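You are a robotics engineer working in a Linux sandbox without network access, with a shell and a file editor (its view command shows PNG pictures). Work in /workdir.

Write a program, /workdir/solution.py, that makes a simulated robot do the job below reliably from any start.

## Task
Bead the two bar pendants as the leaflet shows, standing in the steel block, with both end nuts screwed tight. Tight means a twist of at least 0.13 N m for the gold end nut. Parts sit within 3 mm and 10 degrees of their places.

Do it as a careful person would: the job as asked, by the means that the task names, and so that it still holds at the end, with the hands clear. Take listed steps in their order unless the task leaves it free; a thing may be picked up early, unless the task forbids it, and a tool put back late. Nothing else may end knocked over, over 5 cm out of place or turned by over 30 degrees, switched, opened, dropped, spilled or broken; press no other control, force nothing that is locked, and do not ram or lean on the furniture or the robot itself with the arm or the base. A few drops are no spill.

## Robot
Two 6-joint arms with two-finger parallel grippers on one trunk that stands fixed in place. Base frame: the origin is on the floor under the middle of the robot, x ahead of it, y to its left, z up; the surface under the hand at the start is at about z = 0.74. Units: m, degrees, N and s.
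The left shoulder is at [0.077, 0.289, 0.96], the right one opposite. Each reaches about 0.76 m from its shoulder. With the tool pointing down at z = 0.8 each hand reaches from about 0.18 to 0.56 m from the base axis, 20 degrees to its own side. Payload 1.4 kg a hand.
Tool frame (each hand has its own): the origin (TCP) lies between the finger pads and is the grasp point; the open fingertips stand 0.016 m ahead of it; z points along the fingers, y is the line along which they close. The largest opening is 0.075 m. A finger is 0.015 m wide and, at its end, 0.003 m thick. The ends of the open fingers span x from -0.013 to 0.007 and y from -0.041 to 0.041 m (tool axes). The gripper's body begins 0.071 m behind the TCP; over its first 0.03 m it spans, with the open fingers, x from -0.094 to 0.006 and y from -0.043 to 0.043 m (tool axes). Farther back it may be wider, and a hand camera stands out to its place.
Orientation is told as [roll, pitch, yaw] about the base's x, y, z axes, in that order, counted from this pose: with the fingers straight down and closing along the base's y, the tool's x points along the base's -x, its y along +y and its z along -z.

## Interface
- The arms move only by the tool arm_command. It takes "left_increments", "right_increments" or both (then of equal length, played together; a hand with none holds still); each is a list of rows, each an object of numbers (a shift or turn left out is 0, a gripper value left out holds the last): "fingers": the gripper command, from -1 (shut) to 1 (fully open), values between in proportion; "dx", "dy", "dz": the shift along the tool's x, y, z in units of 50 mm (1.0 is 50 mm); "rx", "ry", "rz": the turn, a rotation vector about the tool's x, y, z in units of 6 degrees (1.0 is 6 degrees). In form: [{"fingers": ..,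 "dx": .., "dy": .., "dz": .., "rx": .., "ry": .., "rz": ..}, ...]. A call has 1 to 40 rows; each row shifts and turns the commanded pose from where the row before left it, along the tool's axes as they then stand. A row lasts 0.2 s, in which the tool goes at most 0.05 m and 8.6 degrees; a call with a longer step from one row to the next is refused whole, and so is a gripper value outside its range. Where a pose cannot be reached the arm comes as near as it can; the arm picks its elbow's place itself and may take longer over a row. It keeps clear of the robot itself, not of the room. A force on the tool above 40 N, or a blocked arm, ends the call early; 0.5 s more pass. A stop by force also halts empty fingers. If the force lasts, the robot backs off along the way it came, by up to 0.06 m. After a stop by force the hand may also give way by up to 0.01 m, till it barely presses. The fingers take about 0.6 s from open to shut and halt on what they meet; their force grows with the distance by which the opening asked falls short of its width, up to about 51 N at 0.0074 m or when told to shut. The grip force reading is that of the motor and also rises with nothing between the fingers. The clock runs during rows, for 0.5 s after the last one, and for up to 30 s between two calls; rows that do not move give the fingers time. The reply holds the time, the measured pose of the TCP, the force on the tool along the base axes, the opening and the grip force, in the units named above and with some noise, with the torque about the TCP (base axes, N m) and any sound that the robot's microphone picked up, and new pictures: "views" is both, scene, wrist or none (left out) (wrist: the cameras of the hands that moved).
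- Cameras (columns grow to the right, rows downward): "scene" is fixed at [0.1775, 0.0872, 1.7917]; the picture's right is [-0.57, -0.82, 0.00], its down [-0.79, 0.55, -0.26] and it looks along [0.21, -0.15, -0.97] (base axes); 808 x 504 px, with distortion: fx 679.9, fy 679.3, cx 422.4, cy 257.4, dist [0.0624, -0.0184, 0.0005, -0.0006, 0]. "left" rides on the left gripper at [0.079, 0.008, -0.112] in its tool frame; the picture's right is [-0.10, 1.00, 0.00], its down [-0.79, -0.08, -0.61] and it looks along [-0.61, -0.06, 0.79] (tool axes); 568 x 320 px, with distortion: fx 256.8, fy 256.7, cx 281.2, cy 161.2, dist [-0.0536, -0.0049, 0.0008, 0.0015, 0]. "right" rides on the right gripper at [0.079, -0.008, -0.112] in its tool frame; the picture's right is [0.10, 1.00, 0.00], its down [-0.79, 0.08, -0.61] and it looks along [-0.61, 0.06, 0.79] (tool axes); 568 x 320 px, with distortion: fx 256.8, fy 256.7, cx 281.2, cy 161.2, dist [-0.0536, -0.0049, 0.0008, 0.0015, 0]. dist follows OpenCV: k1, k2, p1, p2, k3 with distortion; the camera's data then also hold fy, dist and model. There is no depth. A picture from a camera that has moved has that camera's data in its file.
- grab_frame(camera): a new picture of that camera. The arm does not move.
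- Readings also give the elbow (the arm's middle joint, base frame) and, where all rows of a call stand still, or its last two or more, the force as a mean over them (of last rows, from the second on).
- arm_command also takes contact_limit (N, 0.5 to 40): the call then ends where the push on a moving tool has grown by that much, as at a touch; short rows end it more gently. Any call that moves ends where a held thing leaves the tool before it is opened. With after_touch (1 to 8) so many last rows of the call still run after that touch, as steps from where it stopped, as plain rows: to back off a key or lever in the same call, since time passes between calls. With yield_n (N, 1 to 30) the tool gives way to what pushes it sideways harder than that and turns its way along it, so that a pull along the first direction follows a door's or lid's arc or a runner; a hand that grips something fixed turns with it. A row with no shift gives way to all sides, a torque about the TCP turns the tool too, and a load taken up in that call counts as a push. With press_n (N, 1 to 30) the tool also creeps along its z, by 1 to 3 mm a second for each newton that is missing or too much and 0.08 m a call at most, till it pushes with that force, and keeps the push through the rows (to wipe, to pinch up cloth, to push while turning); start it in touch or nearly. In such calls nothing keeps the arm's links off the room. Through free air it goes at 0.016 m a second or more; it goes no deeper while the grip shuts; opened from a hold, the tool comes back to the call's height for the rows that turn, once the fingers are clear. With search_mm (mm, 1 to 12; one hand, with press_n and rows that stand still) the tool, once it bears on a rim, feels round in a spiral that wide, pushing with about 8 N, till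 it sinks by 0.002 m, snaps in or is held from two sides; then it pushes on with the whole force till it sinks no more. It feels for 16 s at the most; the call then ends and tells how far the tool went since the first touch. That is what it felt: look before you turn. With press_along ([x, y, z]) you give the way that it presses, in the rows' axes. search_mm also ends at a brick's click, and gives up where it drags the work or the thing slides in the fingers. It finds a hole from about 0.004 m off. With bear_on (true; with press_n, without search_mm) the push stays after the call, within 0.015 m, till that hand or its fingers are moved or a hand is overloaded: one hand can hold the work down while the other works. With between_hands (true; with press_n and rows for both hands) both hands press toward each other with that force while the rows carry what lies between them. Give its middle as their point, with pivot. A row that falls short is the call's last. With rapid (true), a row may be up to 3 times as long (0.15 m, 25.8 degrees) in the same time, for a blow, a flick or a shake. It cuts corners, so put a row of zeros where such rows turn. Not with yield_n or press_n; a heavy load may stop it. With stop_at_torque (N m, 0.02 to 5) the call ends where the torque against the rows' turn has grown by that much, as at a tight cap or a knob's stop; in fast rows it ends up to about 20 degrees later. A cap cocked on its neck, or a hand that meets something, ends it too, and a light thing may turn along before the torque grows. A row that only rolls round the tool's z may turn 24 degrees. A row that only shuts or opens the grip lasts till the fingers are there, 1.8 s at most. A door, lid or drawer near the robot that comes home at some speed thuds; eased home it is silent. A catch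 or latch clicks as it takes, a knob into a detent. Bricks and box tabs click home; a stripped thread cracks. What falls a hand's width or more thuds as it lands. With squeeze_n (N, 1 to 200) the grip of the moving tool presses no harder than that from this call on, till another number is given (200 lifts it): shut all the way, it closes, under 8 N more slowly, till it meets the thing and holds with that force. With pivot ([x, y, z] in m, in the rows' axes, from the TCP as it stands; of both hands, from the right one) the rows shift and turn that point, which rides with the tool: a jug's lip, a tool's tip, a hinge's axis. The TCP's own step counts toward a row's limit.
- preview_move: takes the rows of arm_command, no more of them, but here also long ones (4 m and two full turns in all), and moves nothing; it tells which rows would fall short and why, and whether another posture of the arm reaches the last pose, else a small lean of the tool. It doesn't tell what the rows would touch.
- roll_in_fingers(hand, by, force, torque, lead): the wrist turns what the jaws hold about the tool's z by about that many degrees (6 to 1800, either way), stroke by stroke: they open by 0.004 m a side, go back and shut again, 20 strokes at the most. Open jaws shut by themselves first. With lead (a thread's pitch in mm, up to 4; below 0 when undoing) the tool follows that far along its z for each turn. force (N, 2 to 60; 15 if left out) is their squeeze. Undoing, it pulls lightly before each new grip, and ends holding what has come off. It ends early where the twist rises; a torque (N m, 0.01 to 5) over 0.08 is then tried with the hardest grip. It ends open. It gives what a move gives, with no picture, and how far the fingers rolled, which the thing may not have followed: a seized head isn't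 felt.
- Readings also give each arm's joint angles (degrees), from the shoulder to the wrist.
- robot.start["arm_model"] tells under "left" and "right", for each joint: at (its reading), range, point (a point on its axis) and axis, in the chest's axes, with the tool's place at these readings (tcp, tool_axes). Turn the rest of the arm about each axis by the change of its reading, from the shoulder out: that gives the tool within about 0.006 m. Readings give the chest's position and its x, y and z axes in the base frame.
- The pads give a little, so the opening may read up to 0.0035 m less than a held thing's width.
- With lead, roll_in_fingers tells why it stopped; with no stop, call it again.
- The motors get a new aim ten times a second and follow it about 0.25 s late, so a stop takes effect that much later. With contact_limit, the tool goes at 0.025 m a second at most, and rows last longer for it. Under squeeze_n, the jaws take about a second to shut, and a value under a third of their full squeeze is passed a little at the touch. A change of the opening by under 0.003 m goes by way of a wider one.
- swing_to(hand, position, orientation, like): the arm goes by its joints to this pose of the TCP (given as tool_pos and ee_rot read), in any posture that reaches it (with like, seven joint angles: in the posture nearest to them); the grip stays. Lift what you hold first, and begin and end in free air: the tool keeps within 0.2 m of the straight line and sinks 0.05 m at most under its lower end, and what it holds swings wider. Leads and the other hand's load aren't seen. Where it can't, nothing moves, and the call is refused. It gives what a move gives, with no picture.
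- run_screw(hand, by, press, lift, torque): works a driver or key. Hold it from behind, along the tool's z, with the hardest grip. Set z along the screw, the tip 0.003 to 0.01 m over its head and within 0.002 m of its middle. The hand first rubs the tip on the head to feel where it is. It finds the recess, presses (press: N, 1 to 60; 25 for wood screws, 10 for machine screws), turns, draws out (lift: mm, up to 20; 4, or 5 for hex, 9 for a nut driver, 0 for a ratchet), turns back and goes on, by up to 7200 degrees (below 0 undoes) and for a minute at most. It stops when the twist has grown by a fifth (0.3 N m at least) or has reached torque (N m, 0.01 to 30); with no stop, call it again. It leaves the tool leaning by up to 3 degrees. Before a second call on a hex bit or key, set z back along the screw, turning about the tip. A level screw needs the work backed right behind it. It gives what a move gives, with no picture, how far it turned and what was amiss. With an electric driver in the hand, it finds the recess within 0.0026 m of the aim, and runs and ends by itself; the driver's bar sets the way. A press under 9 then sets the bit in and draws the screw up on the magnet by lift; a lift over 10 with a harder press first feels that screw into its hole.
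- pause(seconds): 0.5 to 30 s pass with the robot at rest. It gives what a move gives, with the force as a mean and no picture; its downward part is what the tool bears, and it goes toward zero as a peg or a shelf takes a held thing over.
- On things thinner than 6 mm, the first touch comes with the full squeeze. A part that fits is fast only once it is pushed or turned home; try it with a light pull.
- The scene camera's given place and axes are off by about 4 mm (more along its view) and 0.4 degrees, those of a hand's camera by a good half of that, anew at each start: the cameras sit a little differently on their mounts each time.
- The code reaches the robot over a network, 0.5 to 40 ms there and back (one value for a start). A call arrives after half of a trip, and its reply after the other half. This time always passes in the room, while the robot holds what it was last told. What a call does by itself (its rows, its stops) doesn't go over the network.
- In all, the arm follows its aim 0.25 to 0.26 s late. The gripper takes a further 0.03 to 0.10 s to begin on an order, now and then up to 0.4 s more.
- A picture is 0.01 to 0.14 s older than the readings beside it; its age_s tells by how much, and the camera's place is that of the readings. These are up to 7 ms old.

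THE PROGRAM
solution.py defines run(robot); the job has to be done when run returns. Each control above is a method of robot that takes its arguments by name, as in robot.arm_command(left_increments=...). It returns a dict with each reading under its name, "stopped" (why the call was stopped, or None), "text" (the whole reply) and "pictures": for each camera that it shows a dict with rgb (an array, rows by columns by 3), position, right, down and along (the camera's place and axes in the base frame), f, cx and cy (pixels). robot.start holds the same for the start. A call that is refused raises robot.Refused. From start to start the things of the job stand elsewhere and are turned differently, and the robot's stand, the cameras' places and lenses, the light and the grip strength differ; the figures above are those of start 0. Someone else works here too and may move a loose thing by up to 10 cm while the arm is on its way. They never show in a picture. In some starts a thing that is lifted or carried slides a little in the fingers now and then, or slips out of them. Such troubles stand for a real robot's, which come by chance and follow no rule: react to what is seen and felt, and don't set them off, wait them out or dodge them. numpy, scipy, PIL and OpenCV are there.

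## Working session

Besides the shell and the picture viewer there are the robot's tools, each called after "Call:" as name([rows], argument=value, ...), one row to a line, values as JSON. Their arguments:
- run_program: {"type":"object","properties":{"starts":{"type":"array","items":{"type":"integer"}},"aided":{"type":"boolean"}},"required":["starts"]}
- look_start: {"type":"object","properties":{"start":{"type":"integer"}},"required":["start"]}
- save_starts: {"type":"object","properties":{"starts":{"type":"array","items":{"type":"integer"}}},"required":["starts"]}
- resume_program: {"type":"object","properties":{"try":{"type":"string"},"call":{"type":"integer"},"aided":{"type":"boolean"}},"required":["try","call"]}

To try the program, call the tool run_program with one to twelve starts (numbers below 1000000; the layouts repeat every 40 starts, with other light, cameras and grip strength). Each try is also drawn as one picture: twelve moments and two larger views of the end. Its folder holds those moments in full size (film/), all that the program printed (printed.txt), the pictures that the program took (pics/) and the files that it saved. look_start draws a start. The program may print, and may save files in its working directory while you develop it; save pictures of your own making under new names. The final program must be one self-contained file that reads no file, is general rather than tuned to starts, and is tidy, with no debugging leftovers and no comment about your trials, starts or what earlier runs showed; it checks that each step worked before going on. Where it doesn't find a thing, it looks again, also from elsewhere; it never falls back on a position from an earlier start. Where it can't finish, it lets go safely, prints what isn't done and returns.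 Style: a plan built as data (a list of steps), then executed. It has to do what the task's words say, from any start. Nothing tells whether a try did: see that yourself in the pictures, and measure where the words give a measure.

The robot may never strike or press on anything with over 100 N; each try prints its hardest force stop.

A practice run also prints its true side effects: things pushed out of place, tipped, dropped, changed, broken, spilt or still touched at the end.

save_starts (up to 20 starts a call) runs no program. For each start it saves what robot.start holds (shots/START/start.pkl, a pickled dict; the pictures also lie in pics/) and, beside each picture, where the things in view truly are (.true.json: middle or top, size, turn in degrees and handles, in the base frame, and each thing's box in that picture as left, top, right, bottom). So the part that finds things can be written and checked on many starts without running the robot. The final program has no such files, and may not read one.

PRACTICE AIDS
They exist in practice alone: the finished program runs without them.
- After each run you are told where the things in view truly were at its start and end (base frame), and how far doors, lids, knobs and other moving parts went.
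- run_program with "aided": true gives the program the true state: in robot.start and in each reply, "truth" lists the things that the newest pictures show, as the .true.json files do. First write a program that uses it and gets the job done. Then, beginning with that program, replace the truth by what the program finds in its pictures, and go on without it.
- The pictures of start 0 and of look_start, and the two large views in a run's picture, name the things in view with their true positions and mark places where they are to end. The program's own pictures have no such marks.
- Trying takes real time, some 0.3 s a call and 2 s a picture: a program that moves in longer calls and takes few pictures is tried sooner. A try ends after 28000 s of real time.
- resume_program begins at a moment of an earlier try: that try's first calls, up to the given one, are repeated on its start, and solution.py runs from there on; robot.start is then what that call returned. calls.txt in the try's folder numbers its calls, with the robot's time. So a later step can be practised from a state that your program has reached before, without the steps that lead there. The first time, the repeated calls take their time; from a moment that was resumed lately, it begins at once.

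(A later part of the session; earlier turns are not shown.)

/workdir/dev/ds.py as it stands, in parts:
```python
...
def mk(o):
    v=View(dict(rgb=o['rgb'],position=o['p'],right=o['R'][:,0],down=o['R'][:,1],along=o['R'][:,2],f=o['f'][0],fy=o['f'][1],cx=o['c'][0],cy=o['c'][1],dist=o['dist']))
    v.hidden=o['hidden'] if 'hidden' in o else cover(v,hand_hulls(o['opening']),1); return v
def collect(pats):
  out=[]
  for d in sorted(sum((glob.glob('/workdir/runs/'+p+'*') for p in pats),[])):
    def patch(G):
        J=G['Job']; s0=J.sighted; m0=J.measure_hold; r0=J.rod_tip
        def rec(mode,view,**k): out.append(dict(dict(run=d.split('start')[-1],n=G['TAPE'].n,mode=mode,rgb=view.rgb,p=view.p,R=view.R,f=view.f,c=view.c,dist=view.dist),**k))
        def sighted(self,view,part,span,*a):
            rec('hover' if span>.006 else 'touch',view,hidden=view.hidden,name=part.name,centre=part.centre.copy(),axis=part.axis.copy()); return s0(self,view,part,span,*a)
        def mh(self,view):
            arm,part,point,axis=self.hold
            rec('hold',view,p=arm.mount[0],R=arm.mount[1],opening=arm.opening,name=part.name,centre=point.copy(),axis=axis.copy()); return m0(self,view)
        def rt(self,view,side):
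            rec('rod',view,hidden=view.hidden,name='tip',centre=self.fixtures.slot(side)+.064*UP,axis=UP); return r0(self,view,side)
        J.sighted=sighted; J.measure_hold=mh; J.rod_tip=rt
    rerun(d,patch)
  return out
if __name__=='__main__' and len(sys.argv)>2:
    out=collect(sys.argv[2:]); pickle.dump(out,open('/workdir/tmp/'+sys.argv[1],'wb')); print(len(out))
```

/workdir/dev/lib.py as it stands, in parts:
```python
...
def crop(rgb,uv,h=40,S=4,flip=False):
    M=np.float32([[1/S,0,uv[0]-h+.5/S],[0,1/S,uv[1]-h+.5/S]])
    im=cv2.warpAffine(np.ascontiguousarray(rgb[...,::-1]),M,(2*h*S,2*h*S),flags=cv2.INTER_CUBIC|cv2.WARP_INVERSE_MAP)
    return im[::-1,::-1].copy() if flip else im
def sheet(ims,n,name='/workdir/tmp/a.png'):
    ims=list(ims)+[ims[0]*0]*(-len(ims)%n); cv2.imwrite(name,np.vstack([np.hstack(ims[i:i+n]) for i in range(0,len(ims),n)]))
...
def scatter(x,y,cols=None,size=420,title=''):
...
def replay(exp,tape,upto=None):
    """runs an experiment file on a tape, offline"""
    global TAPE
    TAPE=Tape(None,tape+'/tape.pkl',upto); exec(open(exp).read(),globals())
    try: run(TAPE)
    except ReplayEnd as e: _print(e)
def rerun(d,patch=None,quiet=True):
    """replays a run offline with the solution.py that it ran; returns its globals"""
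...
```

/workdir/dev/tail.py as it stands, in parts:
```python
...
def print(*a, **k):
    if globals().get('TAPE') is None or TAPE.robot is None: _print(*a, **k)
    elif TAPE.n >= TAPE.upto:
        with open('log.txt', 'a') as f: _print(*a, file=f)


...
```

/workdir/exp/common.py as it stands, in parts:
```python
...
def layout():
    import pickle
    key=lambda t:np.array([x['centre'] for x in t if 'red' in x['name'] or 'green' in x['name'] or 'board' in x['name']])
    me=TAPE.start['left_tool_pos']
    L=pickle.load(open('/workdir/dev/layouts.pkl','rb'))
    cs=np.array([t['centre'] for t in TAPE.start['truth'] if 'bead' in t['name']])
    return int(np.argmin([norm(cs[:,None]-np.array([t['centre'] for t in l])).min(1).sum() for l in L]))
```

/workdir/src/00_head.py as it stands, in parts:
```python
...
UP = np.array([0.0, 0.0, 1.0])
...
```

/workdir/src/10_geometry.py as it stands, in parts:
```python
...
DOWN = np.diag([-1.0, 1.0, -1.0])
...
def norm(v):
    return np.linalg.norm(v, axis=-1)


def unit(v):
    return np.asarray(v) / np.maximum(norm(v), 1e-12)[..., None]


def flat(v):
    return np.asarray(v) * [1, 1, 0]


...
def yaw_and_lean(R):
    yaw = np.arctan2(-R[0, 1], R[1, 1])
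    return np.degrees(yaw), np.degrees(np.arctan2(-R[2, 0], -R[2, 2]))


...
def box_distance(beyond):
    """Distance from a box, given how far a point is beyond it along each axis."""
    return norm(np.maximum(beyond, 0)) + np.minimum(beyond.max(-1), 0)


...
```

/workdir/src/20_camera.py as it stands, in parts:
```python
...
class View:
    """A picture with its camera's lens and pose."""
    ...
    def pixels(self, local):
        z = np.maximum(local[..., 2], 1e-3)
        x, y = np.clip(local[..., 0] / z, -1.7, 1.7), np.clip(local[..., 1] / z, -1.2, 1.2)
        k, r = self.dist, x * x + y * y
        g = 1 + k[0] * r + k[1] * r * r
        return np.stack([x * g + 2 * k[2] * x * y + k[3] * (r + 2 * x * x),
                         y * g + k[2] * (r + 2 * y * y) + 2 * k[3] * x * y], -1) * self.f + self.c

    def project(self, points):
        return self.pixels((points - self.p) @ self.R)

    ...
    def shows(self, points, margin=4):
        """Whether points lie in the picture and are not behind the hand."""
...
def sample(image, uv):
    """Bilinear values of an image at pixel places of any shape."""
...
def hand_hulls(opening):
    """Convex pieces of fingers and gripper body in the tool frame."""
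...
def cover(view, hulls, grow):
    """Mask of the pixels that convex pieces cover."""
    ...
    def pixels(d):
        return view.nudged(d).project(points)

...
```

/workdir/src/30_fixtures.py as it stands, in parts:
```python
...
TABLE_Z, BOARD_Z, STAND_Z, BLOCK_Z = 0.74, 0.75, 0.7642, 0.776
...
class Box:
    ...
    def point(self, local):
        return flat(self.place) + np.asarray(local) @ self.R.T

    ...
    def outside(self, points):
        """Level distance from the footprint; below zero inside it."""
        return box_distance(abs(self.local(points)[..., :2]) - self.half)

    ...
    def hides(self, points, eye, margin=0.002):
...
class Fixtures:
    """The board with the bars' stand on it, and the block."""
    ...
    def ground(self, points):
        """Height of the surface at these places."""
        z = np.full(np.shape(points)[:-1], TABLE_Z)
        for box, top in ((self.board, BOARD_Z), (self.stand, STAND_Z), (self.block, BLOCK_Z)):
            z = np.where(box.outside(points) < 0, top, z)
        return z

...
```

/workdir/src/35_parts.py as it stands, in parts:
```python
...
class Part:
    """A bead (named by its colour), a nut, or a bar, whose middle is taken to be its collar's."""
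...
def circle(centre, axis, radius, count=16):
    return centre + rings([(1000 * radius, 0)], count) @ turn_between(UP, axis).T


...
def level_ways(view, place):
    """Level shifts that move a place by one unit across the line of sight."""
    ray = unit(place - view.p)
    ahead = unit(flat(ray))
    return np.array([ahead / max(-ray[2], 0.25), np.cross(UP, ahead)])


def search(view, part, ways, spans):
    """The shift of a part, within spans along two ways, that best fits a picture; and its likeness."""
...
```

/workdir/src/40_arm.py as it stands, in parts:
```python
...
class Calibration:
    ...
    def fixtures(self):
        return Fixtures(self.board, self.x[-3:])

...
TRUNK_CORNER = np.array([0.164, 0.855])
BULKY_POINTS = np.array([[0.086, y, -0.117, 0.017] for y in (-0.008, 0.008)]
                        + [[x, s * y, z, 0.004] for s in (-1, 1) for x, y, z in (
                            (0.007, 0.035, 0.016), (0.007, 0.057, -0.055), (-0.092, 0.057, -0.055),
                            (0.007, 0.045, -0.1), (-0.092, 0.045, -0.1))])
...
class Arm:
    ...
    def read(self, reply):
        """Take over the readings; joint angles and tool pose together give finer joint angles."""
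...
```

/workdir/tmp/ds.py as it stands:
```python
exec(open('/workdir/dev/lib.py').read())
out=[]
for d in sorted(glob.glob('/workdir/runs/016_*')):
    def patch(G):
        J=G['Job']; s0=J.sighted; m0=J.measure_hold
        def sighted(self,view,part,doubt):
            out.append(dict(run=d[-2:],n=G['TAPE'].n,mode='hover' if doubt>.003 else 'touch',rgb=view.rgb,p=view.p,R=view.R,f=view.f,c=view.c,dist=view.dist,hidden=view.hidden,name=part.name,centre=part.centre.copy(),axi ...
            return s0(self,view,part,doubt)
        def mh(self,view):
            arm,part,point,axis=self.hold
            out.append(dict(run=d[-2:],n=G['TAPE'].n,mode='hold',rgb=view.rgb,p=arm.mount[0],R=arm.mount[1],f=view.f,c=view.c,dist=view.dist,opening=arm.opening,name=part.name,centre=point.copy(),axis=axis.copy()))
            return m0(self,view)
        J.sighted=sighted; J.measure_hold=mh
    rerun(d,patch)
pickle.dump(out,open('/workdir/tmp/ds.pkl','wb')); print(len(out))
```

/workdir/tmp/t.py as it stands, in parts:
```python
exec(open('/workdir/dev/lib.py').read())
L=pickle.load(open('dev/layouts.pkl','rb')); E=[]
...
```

Call:
run_program(starts=[87,96], aided=true)

```text
start 87: the program ran to its end; ended at 11 s after 454 calls; force stops 0; side effects: none; picture: runs/027_start87/film.png
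truly, at the start (base frame, m): gold pendant bar middle [0.425, -0.27, 0.79], turned -90.0 degrees; red bead middle [0.444, -0.213, 0.756], turned -80.0 degrees; white bead middle [0.388, 0.08, 0.756], turned -134.0 degrees; black bead middle [0.452, -0.04, 0.756], turned -94.0 degrees; white bead middle [0.366, 0.248, 0.746], turned -107.0 degrees; gold pendant bar middle [0.425, -0.33, 0.79], turned -90.0 degrees; green bead middle [0.433, -0.008, 0.756], turned -165.0 degrees; blue bead middle [0.239, 0.04, 0.747], turned 67.0 degrees; yellow bead middle [0.517, 0.183, 0.746], turned -148.0 degrees; blue bead middle [0.463, 0.172, 0.756], turned -4.0 degrees; gold end nut middle [0.355, -0.21, 0.758], turned 138.0 degrees; gold end nut middle [0.402, -0.397, 0.758], turned -131.0 degrees; steel beading block middle [0.385, -0.1, 0.763], turned -90.0 degrees; purple bead middle [0.32, 0.122, 0.756], turned -90.0 degrees; grey beading board middle [0.375, -0.1, 0.752], turned -90.0 degrees; pink bead middle [0.375, 0.17, 0.756], turned -90.0 degrees
truly, at the end (base frame, m): gold pendant bar middle [0.425, -0.27, 0.79], turned -90.0 degrees; red bead middle [0.444, -0.213, 0.756], turned -80.0 degrees; white bead middle [0.388, 0.08, 0.756], turned -134.0 degrees; white bead middle [0.366, 0.248, 0.746], turned -107.0 degrees; gold pendant bar middle [0.425, -0.33, 0.79], turned -90.0 degrees; green bead middle [0.433, -0.008, 0.756], turned -165.0 degrees; blue bead middle [0.239, 0.04, 0.747], turned 67.0 degrees; yellow bead middle [0.517, 0.183, 0.746], turned -148.0 degrees; blue bead middle [0.463, 0.172, 0.756], turned -4.0 degrees; gold end nut middle [0.355, -0.21, 0.758], turned 138.0 degrees; gold end nut middle [0.402, -0.397, 0.758], turned -131.0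 degrees; pink bead middle [0.375, 0.17, 0.756], turned -90.0 degrees; purple bead middle [0.32, 0.122, 0.756], turned -90.0 degrees; yellow polishing cloth middle [0.54, 0.427, 0.757]; steel beading block middle [0.385, -0.1, 0.763], turned -90.0 degrees; grey beading board middle [0.375, -0.1, 0.752], turned -90.0 degrees
calls 4 pictures 0

start 96: the program ran to its end; ended at 11 s after 454 calls; force stops 0; side effects: none; picture: runs/027_start96/film.png
truly, at the start (base frame, m): gold pendant bar middle [0.375, -0.27, 0.79], turned -90.0 degrees; red bead middle [0.192, -0.049, 0.746], turned -145.0 degrees; white bead middle [0.243, -0.034, 0.756], turned 63.0 degrees; black bead middle [0.184, 0.148, 0.746], turned 86.0 degrees; white bead middle [0.278, -0.239, 0.756], turned -13.0 degrees; gold pendant bar middle [0.375, -0.33, 0.79], turned -90.0 degrees; green bead middle [0.411, 0.084, 0.756], turned 6.0 degrees; blue bead middle [0.498, 0.012, 0.746], turned -95.0 degrees; yellow bead middle [0.432, 0.05, 0.756], turned 2.0 degrees; blue bead middle [0.198, -0.189, 0.746], turned 81.0 degrees; gold end nut middle [0.346, -0.192, 0.758], turned -31.0 degrees; gold end nut middle [0.338, -0.418, 0.746], turned -180.0 degrees; purple bead middle [0.27, 0.122, 0.756], turned -90.0 degrees; steel beading block middle [0.335, -0.1, 0.763], turned -90.0 degrees; pink bead middle [0.325, 0.17, 0.756], turned -90.0 degrees; grey beading board middle [0.325, -0.1, 0.752], turned -90.0 degrees
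truly, at the end (base frame, m): gold pendant bar middle [0.375, -0.27, 0.79], turned -90.0 degrees; red bead middle [0.192, -0.049, 0.746], turned -145.0 degrees; white bead middle [0.243, -0.034, 0.756], turned 63.0 degrees; black bead middle [0.184, 0.148, 0.746], turned 86.0 degrees; white bead middle [0.278, -0.239, 0.756], turned -13.0 degrees; gold pendant bar middle [0.375, -0.33, 0.79], turned -90.0 degrees; green bead middle [0.411, 0.084, 0.756], turned 6.0 degrees; blue bead middle [0.498, 0.012, 0.746], turned -95.0 degrees; yellow bead middle [0.432, 0.05, 0.756], turned 2.0 degrees; blue bead middle [0.198, -0.189, 0.746], turned 81.0 degrees; gold end nut middle [0.346, -0.192, 0.758], turned -31.0 degrees; gold end nut middle [0.338, -0.418, 0.746], turned -180.0 degrees; pink bead middle [0.325, 0.17, 0.756], turned -90.0 degrees; yellow polishing cloth middle [0.49, 0.427, 0.757]; purple bead middle [0.27, 0.122, 0.756], turned -90.0 degrees; steel beading block middle [0.335, -0.1, 0.763], turned -90.0 degrees
calls 4 pictures 0
```

```bash
cd /workdir; head -c 600 runs/027_start87/log.txt; cat > tmp/an.py <<'E'
exec(open('dev/lib.py').read())
import re,collections
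P=sum((pickle.load(open(f,'rb')) for f in glob.glob('runs/027*/prev.pkl')),[])
C=collections.Counter(re.sub(r'[0-9]+\.[0-9]+','#',t) for _,_,t in P)
for k,v in C.most_common(8): print(v,k[:260])
ok=np.array(['every row' in t for _,_,t in P]); body=np.array(['body' in t for _,_,t in P])
ims=[]
X=np.array([p+BULKY_POINTS[:,:3]@R.T for p,R,_ in P])
gap=np.array([(box_distance(b[:,::2]-TRUNK_CORNER)-BULKY_POINTS[:,3]) for b in X]); w=gap.argmin(1); g=gap.min(1)
cols=[(0,160,0) if o else (0,0,255) if b else (255,0,0) for o,b in zip(ok,body)]
W=X[np.arange(len(X)),w]
ims=[scatter(W[:,1],g,cols,600,'y vs gap'),scatter(W[:,2],g,cols,600,'z vs gap')]
sheet(ims,2)
print(((g>.005)&body).sum(),(g>.005).sum(),((g<.005)&ok).sum(),(g<.005).sum())
E
python3 tmp/an.py
```

```text
{'stopped': None, 'text': 'every row is in reach', 'every row is in reach': '', 'truth': [{'name': 'gold pendant bar', 'centre': [0.425, -0.27, 0.79], 'size': [0.014, 0.014, 0.076], 'yaw': -90.0, 'tilt': 0, 'foot_top_z': [0.752, 0.828]}, {'name': 'red bead', 'centre': [0.444, -0.213, 0.756], 'size': [0.015, 0.015, 0.012], 'yaw': -80.0, 'tilt': 0, 'foot_top_z': [0.75, 0.762]}, {'name': 'white bead', 'centre': [0.388, 0.08, 0.756], 'size': [0.015, 0.015, 0.012], 'yaw': -134.0, 'tilt': 0, 'foot_top_z': [0.75, 0.762]}, {'name': 'black bead', 'centre': [0.452, -0.04, 0.756], 'size': [0.015, 0.015, 656 every row is in reach
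45 right hand would fall short: row 1 (row 1: joint 4 at its end (1 is at the shoulder); short by # m and # degrees; another posture of the arm reaches the last pose)
42 right hand would fall short: row 1, 2 (row 1: joint 4 at its end (1 is at the shoulder); short by # m and # degrees; another posture of the arm reaches the last pose)
33 right hand would fall short: row 2 (row 2: the arm would meet the robot's body; short by # m and # degrees; no clear posture reaches the last pose from here; it does with the tool turned by [-#, #, -#] degrees about the base axes)
25 right hand would fall short: row 2 (row 2: the arm would meet the robot's body; short by # m and # degrees; no clear posture reaches the last pose from here; it does with the tool turned by [-#, #, #] degrees about the base axes)
20 right hand would fall short: row 1, 2 (row 1: joint 6 at its end (1 is at the shoulder); short by # m and # degrees; another posture of the arm reaches the last pose)
17 right hand would fall short: row 2 (row 2: the arm would meet the robot's body; short by # m and # degrees; no clear posture reaches the last pose from here)
11 right hand would fall short: row 1, 2 (row 1: joint 6 at its end (1 is at the shoulder); short by # m and # degrees; no clear posture reaches the last pose from here)
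7 722 72 178
```

View /workdir/tmp/a.png

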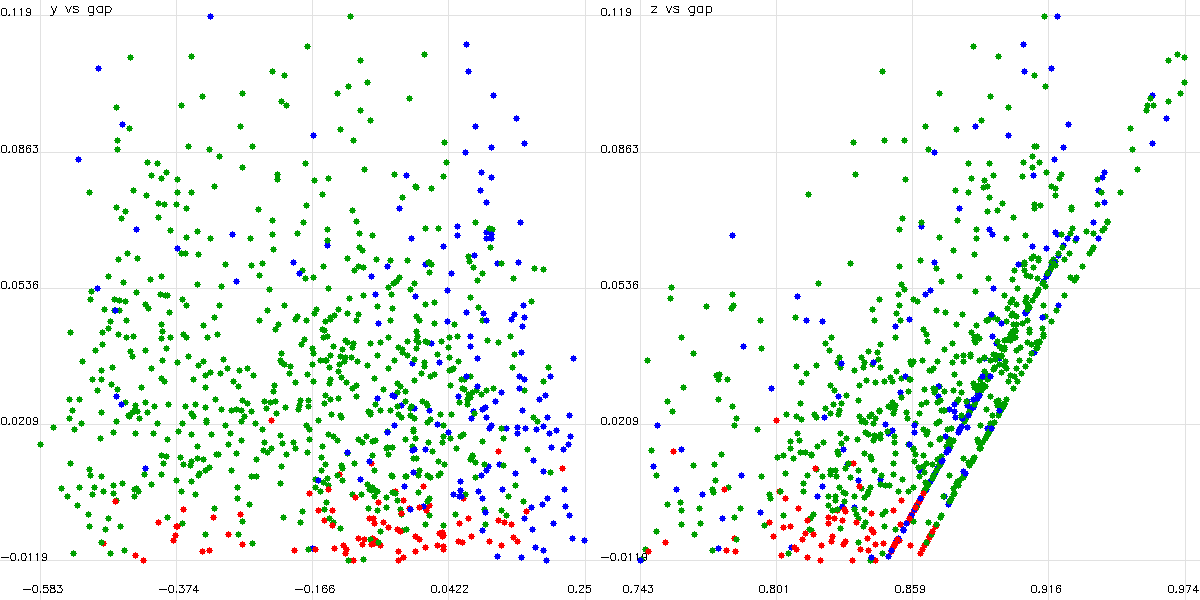

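```bash
cd /workdir; cat >> tmp/an.py <<'E'
np.set_printoptions(precision=3)
for i in np.flatnonzero(body&(g>.003)): print(P[i][0],np.round(yaw_and_lean(P[i][1])),round(g[i],4),w[i],W[i],re.findall(r'short by [0-9.]+',P[i][2]),P[i][2][28:42])
R=Rotation.from_euler('xyz',[-1,-11.3,-112.5],degrees=True).as_matrix()@DOWN; b=np.array([.2351,.0393,.8133])+BULKY_POINTS[:,:3]@R.T
print(b,(box_distance(b[:,::2]-TRUNK_CORNER)-BULKY_POINTS[:,3]))
E
python3 tmp/an.py | tail -32
```

```text
656 every row is in reach
45 right hand would fall short: row 1 (row 1: joint 4 at its end (1 is at the shoulder); short by # m and # degrees; another posture of the arm reaches the last pose)
42 right hand would fall short: row 1, 2 (row 1: joint 4 at its end (1 is at the shoulder); short by # m and # degrees; another posture of the arm reaches the last pose)
33 right hand would fall short: row 2 (row 2: the arm would meet the robot's body; short by # m and # degrees; no clear posture reaches the last pose from here; it does with the tool turned by [-#, #, -#] degrees about the base axes)
25 right hand would fall short: row 2 (row 2: the arm would meet the robot's body; short by # m and # degrees; no clear posture reaches the last pose from here; it does with the tool turned by [-#, #, #] degrees about the base axes)
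20 right hand would fall short: row 1, 2 (row 1: joint 6 at its end (1 is at the shoulder); short by # m and # degrees; another posture of the arm reaches the last pose)
17 right hand would fall short: row 2 (row 2: the arm would meet the robot's body; short by # m and # degrees; no clear posture reaches the last pose from here)
11 right hand would fall short: row 1, 2 (row 1: joint 6 at its end (1 is at the shoulder); short by # m and # degrees; no clear posture reaches the last pose from here)
7 722 72 178
[ 0.218 -0.019  0.795] [112.  38.] 0.0115 8 [ 0.179 -0.076  0.833] ['short by 0.006']  row 2 (row 2:
[0.224 0.11  0.766] [96. 39.] 0.0032 8 [0.171 0.065 0.805] ['short by 0.005']  row 2 (row 2:
[ 0.208 -0.037  0.819] [89. 11.] 0.0048 7 [ 0.173 -0.04   0.802] ['short by 0.011']  row 2 (row 2:
[ 0.162 -0.073  0.874] [114. -26.] 0.0033 7 [ 0.136 -0.1    0.862] ['short by 0.005']  row 2 (row 2:
[ 0.233 -0.141  0.811] [139.   1.] 0.0088 9 [ 0.126 -0.124  0.868] ['short by 0.012']  row 2 (row 2:
[ 0.184 -0.031  0.853] [24. 41.] 0.0059 7 [0.174 0.003 0.836] ['short by 0.01']  row 2 (row 2:
[ 0.237 -0.186  0.78 ] [130.  21.] 0.0044 9 [ 0.151 -0.171  0.863] ['short by 0.009']  row 2 (row 2:
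[ 0.196 -0.115  0.796] [143.  32.] 0.0053 7 [ 0.173 -0.141  0.779] ['short by 0.019']  row 2 (row 2:
[0.201 0.189 0.835] [43. 31.] 0.0103 7 [0.178 0.216 0.817] ['short by 0.011']  row 2 (row 2:
[0.215 0.132 0.774] [122.  38.] 0.0145 7 [0.183 0.118 0.757] ['short by 0.016']  row 2 (row 2:
[ 0.2   -0.264  0.816] [ 2. -7.] 0.0218 7 [ 0.19  -0.229  0.801] ['short by 0.011']  row 2 (row 2:
[[ 0.271  0.141  0.911]
 [ 0.285  0.135  0.911]
 [ 0.204  0.056  0.797]
 [ 0.19   0.077  0.867]
 [ 0.153 -0.012  0.886]
 [ 0.205  0.08   0.911]
 [ 0.168 -0.009  0.93 ]
 [ 0.269  0.029  0.796]
 [ 0.295  0.033  0.865]
 [ 0.258 -0.056  0.884]
 [ 0.288  0.046  0.909]
 [ 0.251 -0.044  0.929]] [0.104 0.117 0.036 0.025 0.027 0.065 0.071 0.101 0.128 0.095 0.132 0.11 ]
```

```bash
cd /workdir; cat > dev/sv.py <<'E'
"""sv.py out pattern...: collects survey views (and later looks) with the truth in the program's frame"""
exec(open('/workdir/dev/ds.py').read().split("def collect")[0])
LAY=pickle.load(open('/workdir/dev/layouts.pkl','rb'))
def tname(t):
    n=t['name']; return 'bar' if 'bar' in n else 'nut' if 'nut' in n else n.split()[0]
def pk(view): return dict(rgb=cv2.imencode('.png',view.rgb)[1],p=view.p,R=view.R,f=view.f,c=view.c,dist=view.dist,hidden=np.packbits(view.hidden),located=view.located)
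def unpk(o):
    rgb=cv2.imdecode(o['rgb'],1); v=mk(dict(o,rgb=rgb,hidden=np.unpackbits(o['hidden']).reshape(rgb.shape[:2])>0)); v.located=o['located']; return v
def collect(pats):
  out={}
  for d in sorted(sum((glob.glob('/workdir/runs/'+p+'*') for p in pats),[])):
    rec=dict(extra=[])
    def patch(G):
        J=G['Job']; s0=J.survey; l0=J.look
        def survey(self,views):
            s0(self,views); T=G['TAPE']; rec['views']=[pk(v) for v in views]; rec['board']=self.fixtures.board.place; rec['block']=self.fixtures.block.place
            seen=[]
            for n,k,r in T.log:
                for t in r.get('truth') or []:
                    if ('bead' in t['name'].split() or 'nut' in t['name']) and not any(t['name']==u['name'] and norm(np.array(t['centre'])-u['centre'])<.008 for u in seen): seen.append(t)
            rec['truth']=[(tname(t),T.to_world(t['centre']),t['tilt'],t['yaw']) for t in seen]
            if not d.split('/')[-1].startswith('026'): raise G['ReplayEnd']('done')
        def look(self,arm):
            v=l0(self,arm)
            if 'views' in rec: rec['extra'].append(pk(v))
            return v
        J.survey=survey; J.look=look
    rerun(d,patch)
    if 'views' in rec: out[int(d.split('start')[-1])]=rec
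  return out
if __name__=='__main__' and len(sys.argv)>2:
    out=collect(sys.argv[2:]); pickle.dump(out,open('/workdir/tmp/'+sys.argv[1],'wb')); print({k:(len(v['views']),len(v['truth']),len(v['extra'])) for k,v in out.items()})
E
time python3 dev/sv.py sv.pkl 026 025 024_start44 023_start53 2>&1 | tail -3
cat > tmp/an.py <<'E'
exec(open('dev/sv.py').read().split('def collect')[0])
D=pickle.load(open('tmp/sv.pkl','rb')); r=D[94]; ims=[]
for o in r['views']:
    v=unpk(o); im=np.ascontiguousarray(v.rgb[...,::-1])
    for n,c,t,y in r['truth']:
        if v.shows(c): cv2.circle(im,tuple(int(a) for a in v.project(c).round()),16,(0,255,0),1,cv2.LINE_AA)
    ims.append(im[::-1,::-1] if 0 else im)
sheet(ims,3)
E
python3 tmp/an.py
```

```text
  end: ReplayEnd('done')
  end: Trouble('the left arm was stopped on its way')
{42: (10, 12, 0), 46: (10, 12, 0), 62: (10, 12, 0), 100: (10, 12, 6), 103: (10, 12, 0), 105: (10, 12, 3), 107: (10, 12, 6), 108: (10, 12, 3), 111: (10, 12, 3), 117: (10, 12, 3), 87: (10, 12, 0), 91: (10, 12, 3), 94: (10, 12, 3), 95: (10, 12, 3), 96: (10, 12, 3)}
real	2m43.553s
user	2m45.034s
sys	0m1.666s
Traceback (most recent call last):
  File "/workdir/tmp/an.py", line 1, in <module>
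    exec(open('dev/sv.py').read().split('def collect')[0])
    ~~~~^^^^^^^^^^^^^^^^^^^^^^^^^^^^^^^^^^^^^^^^^^^^^^^^^^
  File "<string>", line 2
    exec(open('/workdir/dev/ds.py').read().split("
                                                 ^
SyntaxError: unterminated string literal (detected at line 2)
```

View /workdir/tmp/a.png

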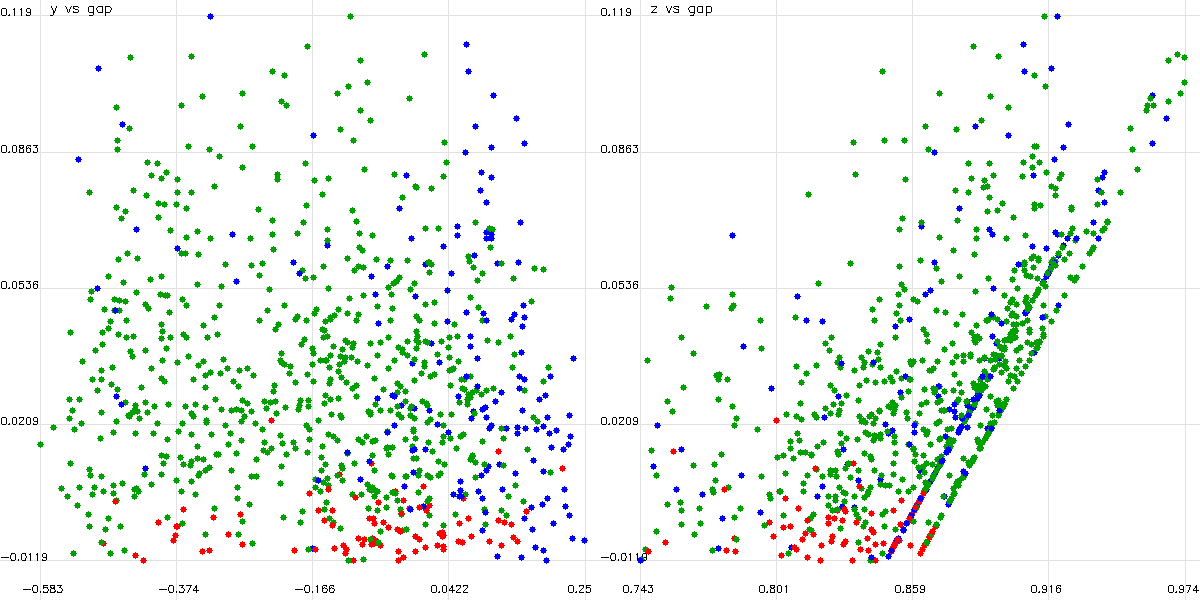

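```bash
cd /workdir; cat > dev/svl.py <<'E'
exec(open('/workdir/dev/lib.py').read())
def mk(o):
    v=View(dict(rgb=o['rgb'],position=o['p'],right=o['R'][:,0],down=o['R'][:,1],along=o['R'][:,2],f=o['f'][0],fy=o['f'][1],cx=o['c'][0],cy=o['c'][1],dist=o['dist']))
    v.hidden=o['hidden'] if 'hidden' in o else cover(v,hand_hulls(o['opening']),1); return v
def unpk(o):
    rgb=cv2.imdecode(o['rgb'],1); v=mk(dict(o,rgb=rgb,hidden=np.unpackbits(o['hidden']).reshape(rgb.shape[:2])>0)); v.located=o['located']; return v
def load_sv():
    D={}
    for f in sorted(glob.glob('/workdir/tmp/sv*.pkl')): D.update(pickle.load(open(f,'rb')))
    return D
E
cat > tmp/an.py <<'E'
exec(open('dev/svl.py').read())
D=load_sv(); r=D[94]; ims=[]
for o in r['views']:
    v=unpk(o); im=np.ascontiguousarray(v.rgb[...,::-1])
    for n,c,t,y in r['truth']:
        if v.shows(c): cv2.circle(im,tuple(int(a) for a in v.project(c).round()),16,(0,255,0),1,cv2.LINE_AA)
    ims.append(im)
sheet(ims,3)
E
python3 tmp/an.py
```

```text
(no output)
```

View /workdir/tmp/a.png

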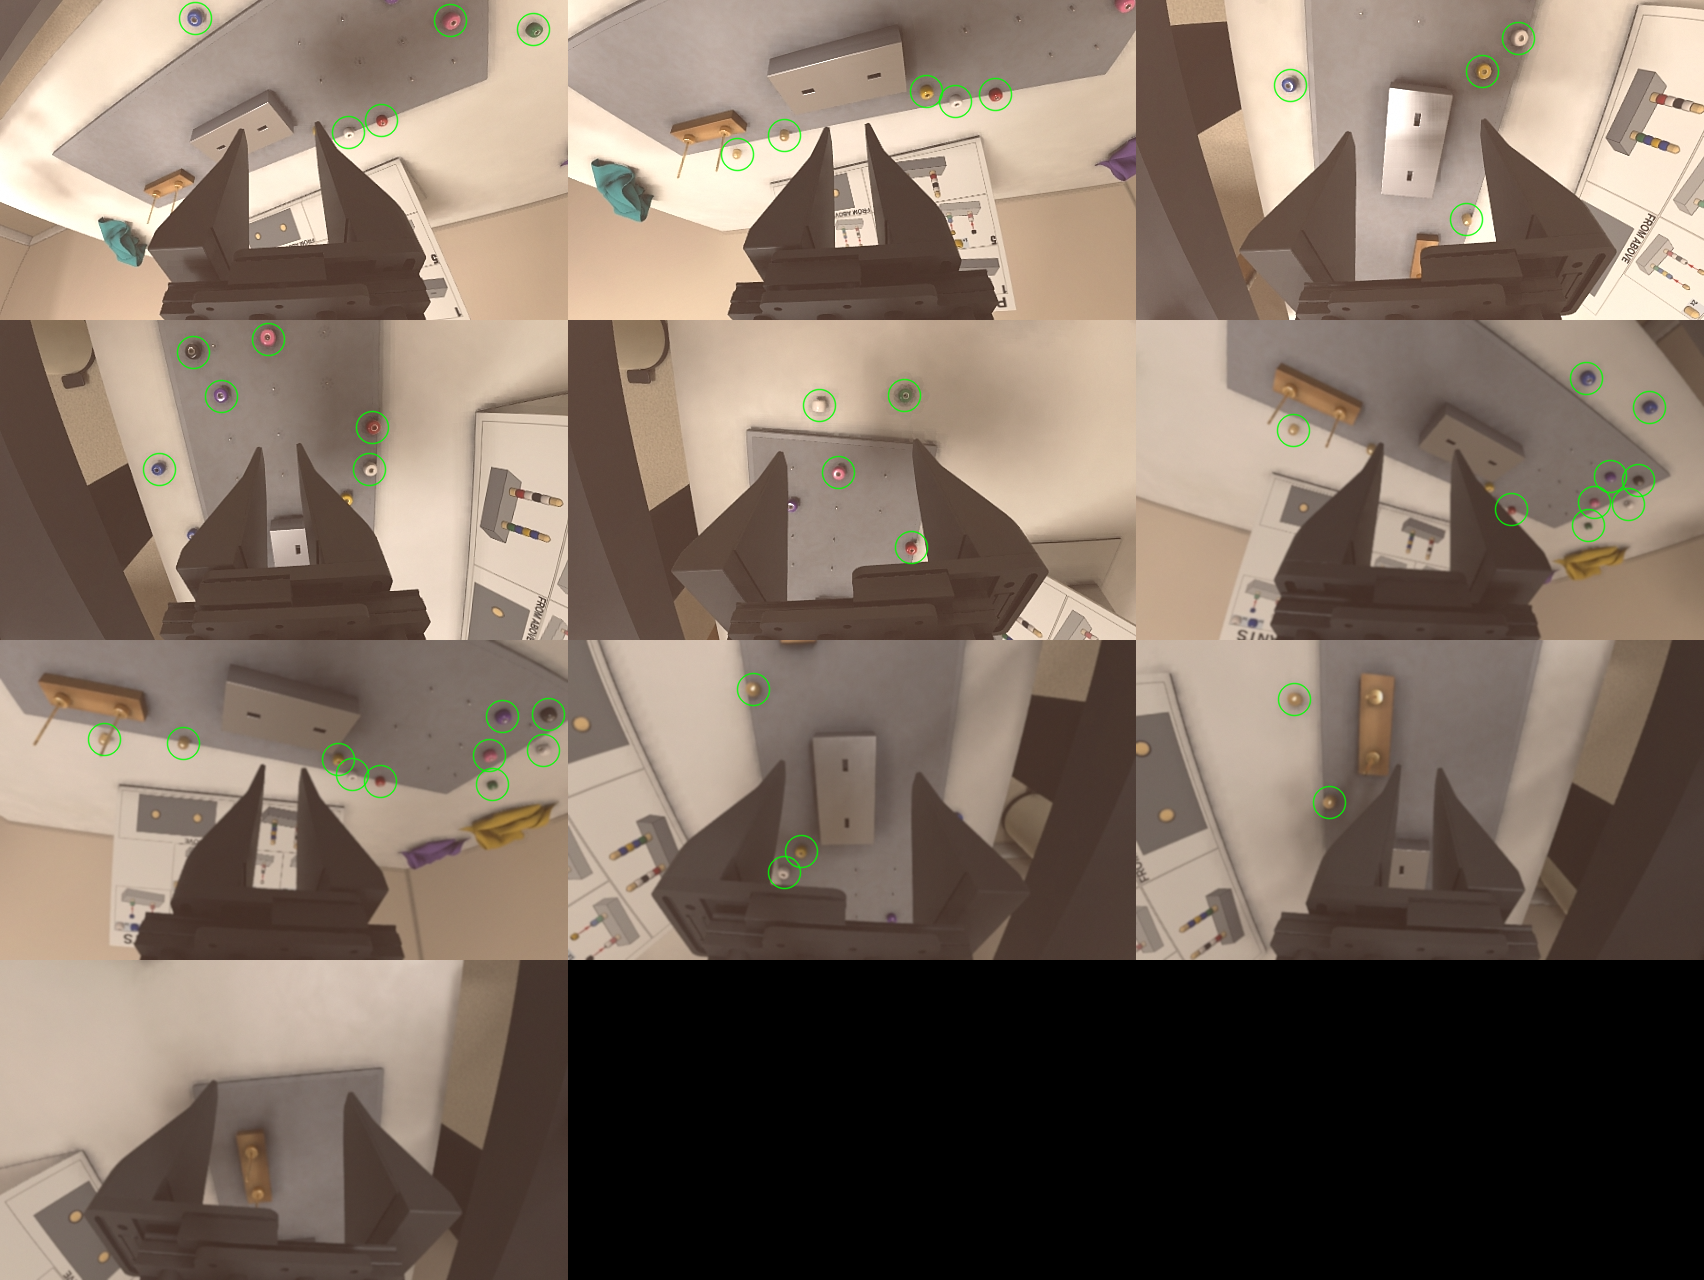

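```bash
cd /workdir; cat > tmp/det.py <<'E'
SURVEY_HALF = np.array([0.23, 0.43])
def round_support(view, centres, radius=0.0072, count=20):
    """How well a picture shows the outline of a ball at each of many places."""
    local = (centres - view.p) @ view.R
    across = unit(np.cross(local, [0, 1, 0]))
    down = unit(np.cross(local, across))
    a = np.linspace(0, 2 * np.pi, count, endpoint=False)[:, None]
    middle = view.pixels(local)
    spoke = [(view.pixels(local + radius * way) - middle)[:, None] for way in (across, down)]
    along = unit(np.cos(a) * spoke[1] - np.sin(a) * spoke[0])
    lines = cv2.GaussianBlur(view.lines * ~view.hidden[..., None], (0, 0), 0.7)
    found = sample(lines, middle[:, None] + np.cos(a) * spoke[0] + np.sin(a) * spoke[1])
    return (found[..., 0] * (along[..., 0] ** 2 - along[..., 1] ** 2) + 2 * found[..., 1] * along[..., 0] * along[..., 1]).mean(1)

def worth(view, fixtures, places):
    """How much a picture tells about these places: near ones count more, hidden ones not at all."""
    seen = view.shows(places, 8)
    for box in (fixtures.block, fixtures.stand):
        seen &= ~box.hides(places, view.p)
    return seen * np.minimum(0.2 / norm(places - view.p), 1.2) ** 3

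def round_map(views, fixtures, cell=0.0015):
    x, y = np.meshgrid(*(np.arange(-h, h, cell) for h in SURVEY_HALF), indexing="ij")
    grid = fixtures.board.point(np.dstack([x, y, 0 * x]))
    grid[..., 2] = fixtures.ground(grid) + 0.0065
    total, weights = np.zeros_like(x), np.zeros_like(x)
    for view in views:
        weight, support = worth(view, fixtures, grid), np.zeros(x.shape, np.float32)
        weight *= weight > 0.05
        support[weight > 0] = round_support(view, grid[weight > 0])
        total += weight * cv2.dilate(support, np.ones((3, 3)))
        weights += weight
    return grid, total / (weights + 0.15), weights
E
cat > tmp/an.py <<'E'
exec(open('dev/svl.py').read()); exec(open('tmp/det.py').read())
import time
D=load_sv(); ims=[]
for s,r in D.items():
    V=[unpk(o) for o in r['views']]; F=Fixtures(r['board'],r['block']); t0=time.time()
    grid,m,w=round_map(V,F); t1=time.time()-t0
    pk=(m>=cv2.dilate(m,np.ones((13,13))))&(m>.05); ii=np.argwhere(pk); ii=ii[np.argsort(-m[pk])]; P=grid[tuple(ii.T)]; S=m[tuple(ii.T)]
    used=set(); out=[]
    for n,c,t,y in r['truth']:
        d=norm(flat(P-c)); k=d.argmin(); used.add(k); out.append((S[k],'%s:%d/%.2f/%.0f/w%.1f'%(n[:3],k,S[k],d[k]*1e3,w[tuple(ii[k])])))
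    print(s,'%.1fs'%t1,' '.join(o for _,o in sorted(out)[:4]),'maxerr %.0f'%max(norm(flat(P-c)).min()*1e3 for _,c,_,_ in r['truth']),'| false',' '.join('%.2f(%.0f,%.0f)'%(S[k],*(F.board.local(P[k])[:2]*1e3)) for k in [k for k in range(len(S)) if k not in used][:4]))
    if s in (94,95): ims+=[cv2.cvtColor(np.clip(m*400+40,0,255).astype(np.uint8),8),cv2.cvtColor(np.clip(w*120,0,255).astype(np.uint8),8)]
sheet(ims,2)
E
python3 tmp/an.py
```

```text
42 4.3s whi:12/0.27/2/w0.6 bla:10/0.37/1/w0.6 whi:9/0.37/3/w0.9 gre:8/0.37/1/w0.6 maxerr 3 | false 0.30(49,-229) 0.24(49,-169) 0.22(52,-206) 0.16(52,-248)
46 3.8s whi:12/0.25/4/w0.2 whi:10/0.34/3/w0.4 gre:9/0.35/1/w0.6 nut:8/0.36/2/w0.4 maxerr 4 | false 0.26(49,-227) 0.22(49,-169) 0.22(52,-208) 0.16(-200,170)
62 3.9s whi:12/0.24/6/w0.5 blu:10/0.31/3/w0.6 nut:9/0.36/1/w1.0 gre:8/0.38/2/w1.0 maxerr 6 | false 0.25(49,-229) 0.21(49,-169) 0.21(52,-203) 0.15(-17,59)
100 4.0s whi:12/0.22/1/w0.6 nut:10/0.38/1/w0.5 nut:9/0.38/2/w1.1 pur:8/0.39/1/w0.6 maxerr 2 | false 0.30(49,-229) 0.22(52,-208) 0.22(49,-169) 0.15(90,-161)
103 4.7s gre:12/0.26/2/w0.2 whi:10/0.31/0/w0.4 pur:9/0.38/1/w0.6 nut:8/0.41/2/w0.6 maxerr 2 | false 0.28(49,-229) 0.23(52,-206) 0.22(49,-166) 0.19(52,-191)
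105 4.0s nut:14/0.19/3/w0.5 whi:12/0.20/1/w0.7 whi:9/0.28/5/w0.5 pur:8/0.36/1/w0.6 maxerr 5 | false 0.27(49,-169) 0.27(49,-229) 0.20(52,-205) 0.15(108,-283)
107 3.4s nut:14/0.22/2/w0.3 blu:10/0.36/1/w0.5 pur:9/0.37/1/w0.6 blu:8/0.37/1/w0.5 maxerr 3 | false 0.27(49,-227) 0.27(49,-169) 0.23(52,-208) 0.15(108,2)
108 3.4s whi:14/0.23/6/w0.7 bla:10/0.33/1/w0.6 gre:9/0.33/1/w0.5 nut:8/0.34/1/w0.7 maxerr 6 | false 0.31(49,-229) 0.27(51,-169) 0.24(51,-202) 0.15(33,68)
111 3.6s whi:14/0.19/6/w0.6 gre:12/0.22/2/w1.1 whi:9/0.27/4/w0.6 nut:8/0.31/9/w0.8 maxerr 9 | false 0.24(52,-202) 0.23(49,-224) 0.21(49,-164) 0.17(-17,59)
117 3.8s whi:15/0.17/6/w0.9 blu:10/0.30/1/w0.5 nut:9/0.34/0/w0.5 blu:8/0.35/0/w0.6 maxerr 6 | false 0.25(49,-227) 0.24(52,-203) 0.20(49,-169) 0.18(-18,59)
87 4.6s whi:11/0.30/3/w0.4 blu:10/0.33/2/w0.7 bla:9/0.34/1/w1.0 pur:8/0.35/1/w0.8 maxerr 3 | false 0.26(49,-229) 0.25(49,-169) 0.22(52,-209) 0.16(57,-245)
91 4.1s nut:11/0.31/1/w0.4 pur:10/0.35/2/w0.9 gre:9/0.37/2/w0.7 whi:8/0.41/4/w0.9 maxerr 4 | false 0.27(51,-229) 0.23(52,-203) 0.22(51,-169) 0.18(37,68)
94 3.8s whi:13/0.26/4/w0.4 whi:10/0.31/3/w1.2 bla:9/0.35/1/w0.5 blu:8/0.36/0/w0.3 maxerr 4 | false 0.31(49,-229) 0.26(49,-169) 0.23(52,-209) 0.15(60,-245)
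95 5.0s whi:14/0.17/6/w0.7 nut:13/0.21/2/w0.5 whi:11/0.26/4/w0.8 red:8/0.32/1/w0.3 maxerr 6 | false 0.29(49,-229) 0.27(51,-169) 0.24(52,-206) 0.15(108,-275)
96 5.0s nut:11/0.32/3/w0.6 whi:10/0.35/3/w1.3 gre:9/0.35/1/w1.0 nut:8/0.37/1/w1.4 maxerr 3 | false 0.27(49,-229) 0.23(51,-167) 0.23(52,-203) 0.17(-122,-109)
```

View /workdir/tmp/a.png

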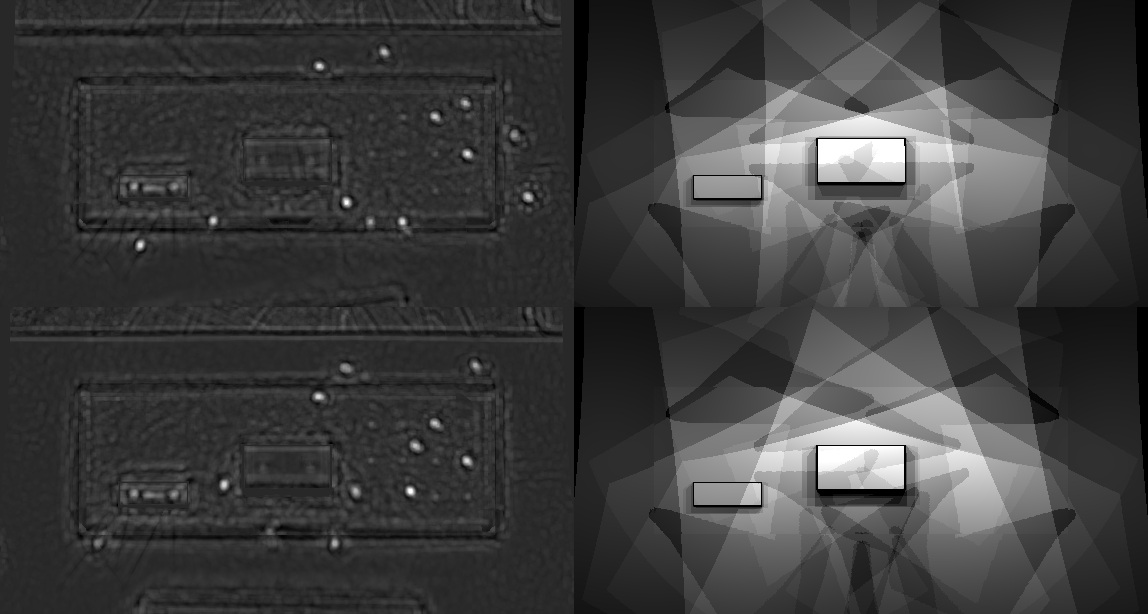

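```bash
cd /workdir; cat > tmp/det2.py <<'E'
def rest_level(fixtures, places):
    return np.where(fixtures.board.outside(places) < 0.0035, np.maximum(fixtures.ground(places), BOARD_Z), TABLE_Z)
def round_map(views, fixtures, cell=0.0015):
    x, y = np.meshgrid(*(np.arange(-h, h, cell) for h in SURVEY_HALF), indexing="ij")
    grid = fixtures.board.point(np.dstack([x, y, 0 * x]))
    grid[..., 2] = rest_level(fixtures,grid) + 0.0065
    total, weights = np.zeros_like(x), np.zeros_like(x)
    for view in views:
        weight, support = worth(view, fixtures, grid), np.zeros(x.shape, np.float32)
        weight *= weight > 0.05
        support[weight > 0] = round_support(view, grid[weight > 0])
        total += weight * cv2.dilate(support, np.ones((3, 3)))
        weights += weight
    return grid, total / (weights + 0.15), weights
def grey_of(view, fixtures):
    spots = fixtures.board.point(np.array(list(product(np.linspace(-0.1, 0.1, 15), np.linspace(-0.3, 0.3, 41), [BOARD_Z]))))
    spots = spots[worth(view, fixtures, spots) > 0]
    return np.median(sample(view.logs, view.project(spots)), 0) if len(spots)>10 else None
def disc(view, centre):
    ray=unit(centre-view.p)
    return np.vstack([circle(centre, ray, r, n) for r,n in ((0.0015,6),(0.003,12),(0.0042,16),(0.0053,20))])
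E
cat > tmp/an.py <<'E'
exec(open('dev/svl.py').read()); exec(open('tmp/det.py').read()); exec(open('tmp/det2.py').read())
D=load_sv(); rows=[]
for s,r in D.items():
    V=[unpk(o) for o in r['views']]; F=Fixtures(r['board'],r['block']); G=[grey_of(v,F) for v in V]
    grid,m,w=round_map(V,F)
    pk=(m>=cv2.dilate(m,np.ones((13,13))))&(m>.1)&(F.stand.outside(grid)>.004); ii=np.argwhere(pk); ii=ii[np.argsort(-m[pk])][:24]; P=grid[tuple(ii.T)]; S=m[tuple(ii.T)]
    for p,sc in zip(P,S):
        t=min(r['truth'],key=lambda t:norm(flat(t[1]-p))); true=norm(flat(t[1]-p))<.008
        row=dict(s=s,p=p,sc=sc,t=t if true else None,v=[])
        for k,(v,g) in enumerate(zip(V,G)):
            wt=worth(v,F,p)
            if wt<.05: continue
            o=dict(k=k,w=wt,g=g)
            for n in ('red','nut'):
                part=Part(n,p); part.centre[2]+=part.kind.half-.0065
                sh,l=search(v,part,level_ways(v,p),(.003,.003)); o[n]=(part.centre+sh,l)
            c=max(o['red'],o['nut'],key=lambda a:a[1])[0]
            o['px']=sample(v.logs,v.project(disc(v,c))); o['ring']=sample(v.logs,v.project(circle(flat(c)+UP*(p[2]-.0065),UP,.022,24)))
            o['crop']=crop(v.rgb,v.project(c),int(14*.2/norm(c-v.p))+3,4)
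            row['v'].append(o)
        rows.append(row)
    print(s,len(P),sum(x['t'] is not None for x in rows if x['s']==s),end='; ')
pickle.dump(rows,open('tmp/rows.pkl','wb'))
E
time python3 tmp/an.py
cat > tmp/an2.py <<'E'
exec(open('dev/svl.py').read())
rows=pickle.load(open('tmp/rows.pkl','rb'))
COL=dict(red=(0,0,255),green=(0,180,0),blue=(255,0,0),yellow=(0,220,220),white=(190,190,190),black=(0,0,0),pink=(200,130,255),purple=(160,0,160),nut=(0,110,200))
A=[];C=[]
for x in rows:
    w=np.array([o['w'] for o in x['v']]); 
    if not len(w): continue
    b=w@[o['red'][1] for o in x['v']]/w.sum(); n=w@[o['nut'][1] for o in x['v']]/w.sum()
    col=w@np.array([np.median(o['px'],0)-o['g'] for o in x['v']])/w.sum()
    A.append([b,n,col[0]-col[1],col[2]-col[1],col.mean(),x['sc']]); C.append(COL[x['t'][0]] if x['t'] else (255,255,0))
A=np.array(A); T=np.array([c!=(255,255,0) for c in C]); C=np.array(C)
sheet([scatter(A[:,0],A[:,1],C,560,'bead vs nut'),scatter(A[T,2],A[T,3],C[T],560,'r-g vs b-g'),scatter(A[T,2]-A[T,3],A[T,4],C[T],560,'r-b vs lum')],3)
E
python3 tmp/an2.py
```

```text
42 24 12; 46 24 12; 62 24 12; 100 24 12; 103 24 12; 105 24 12; 107 24 12; 108 24 12; 111 24 11; 117 24 12; 87 24 12; 91 24 12; 94 24 12; 95 24 12; 96 24 12; 
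real	2m2.090s
user	1m56.245s
sys	0m5.300s
```

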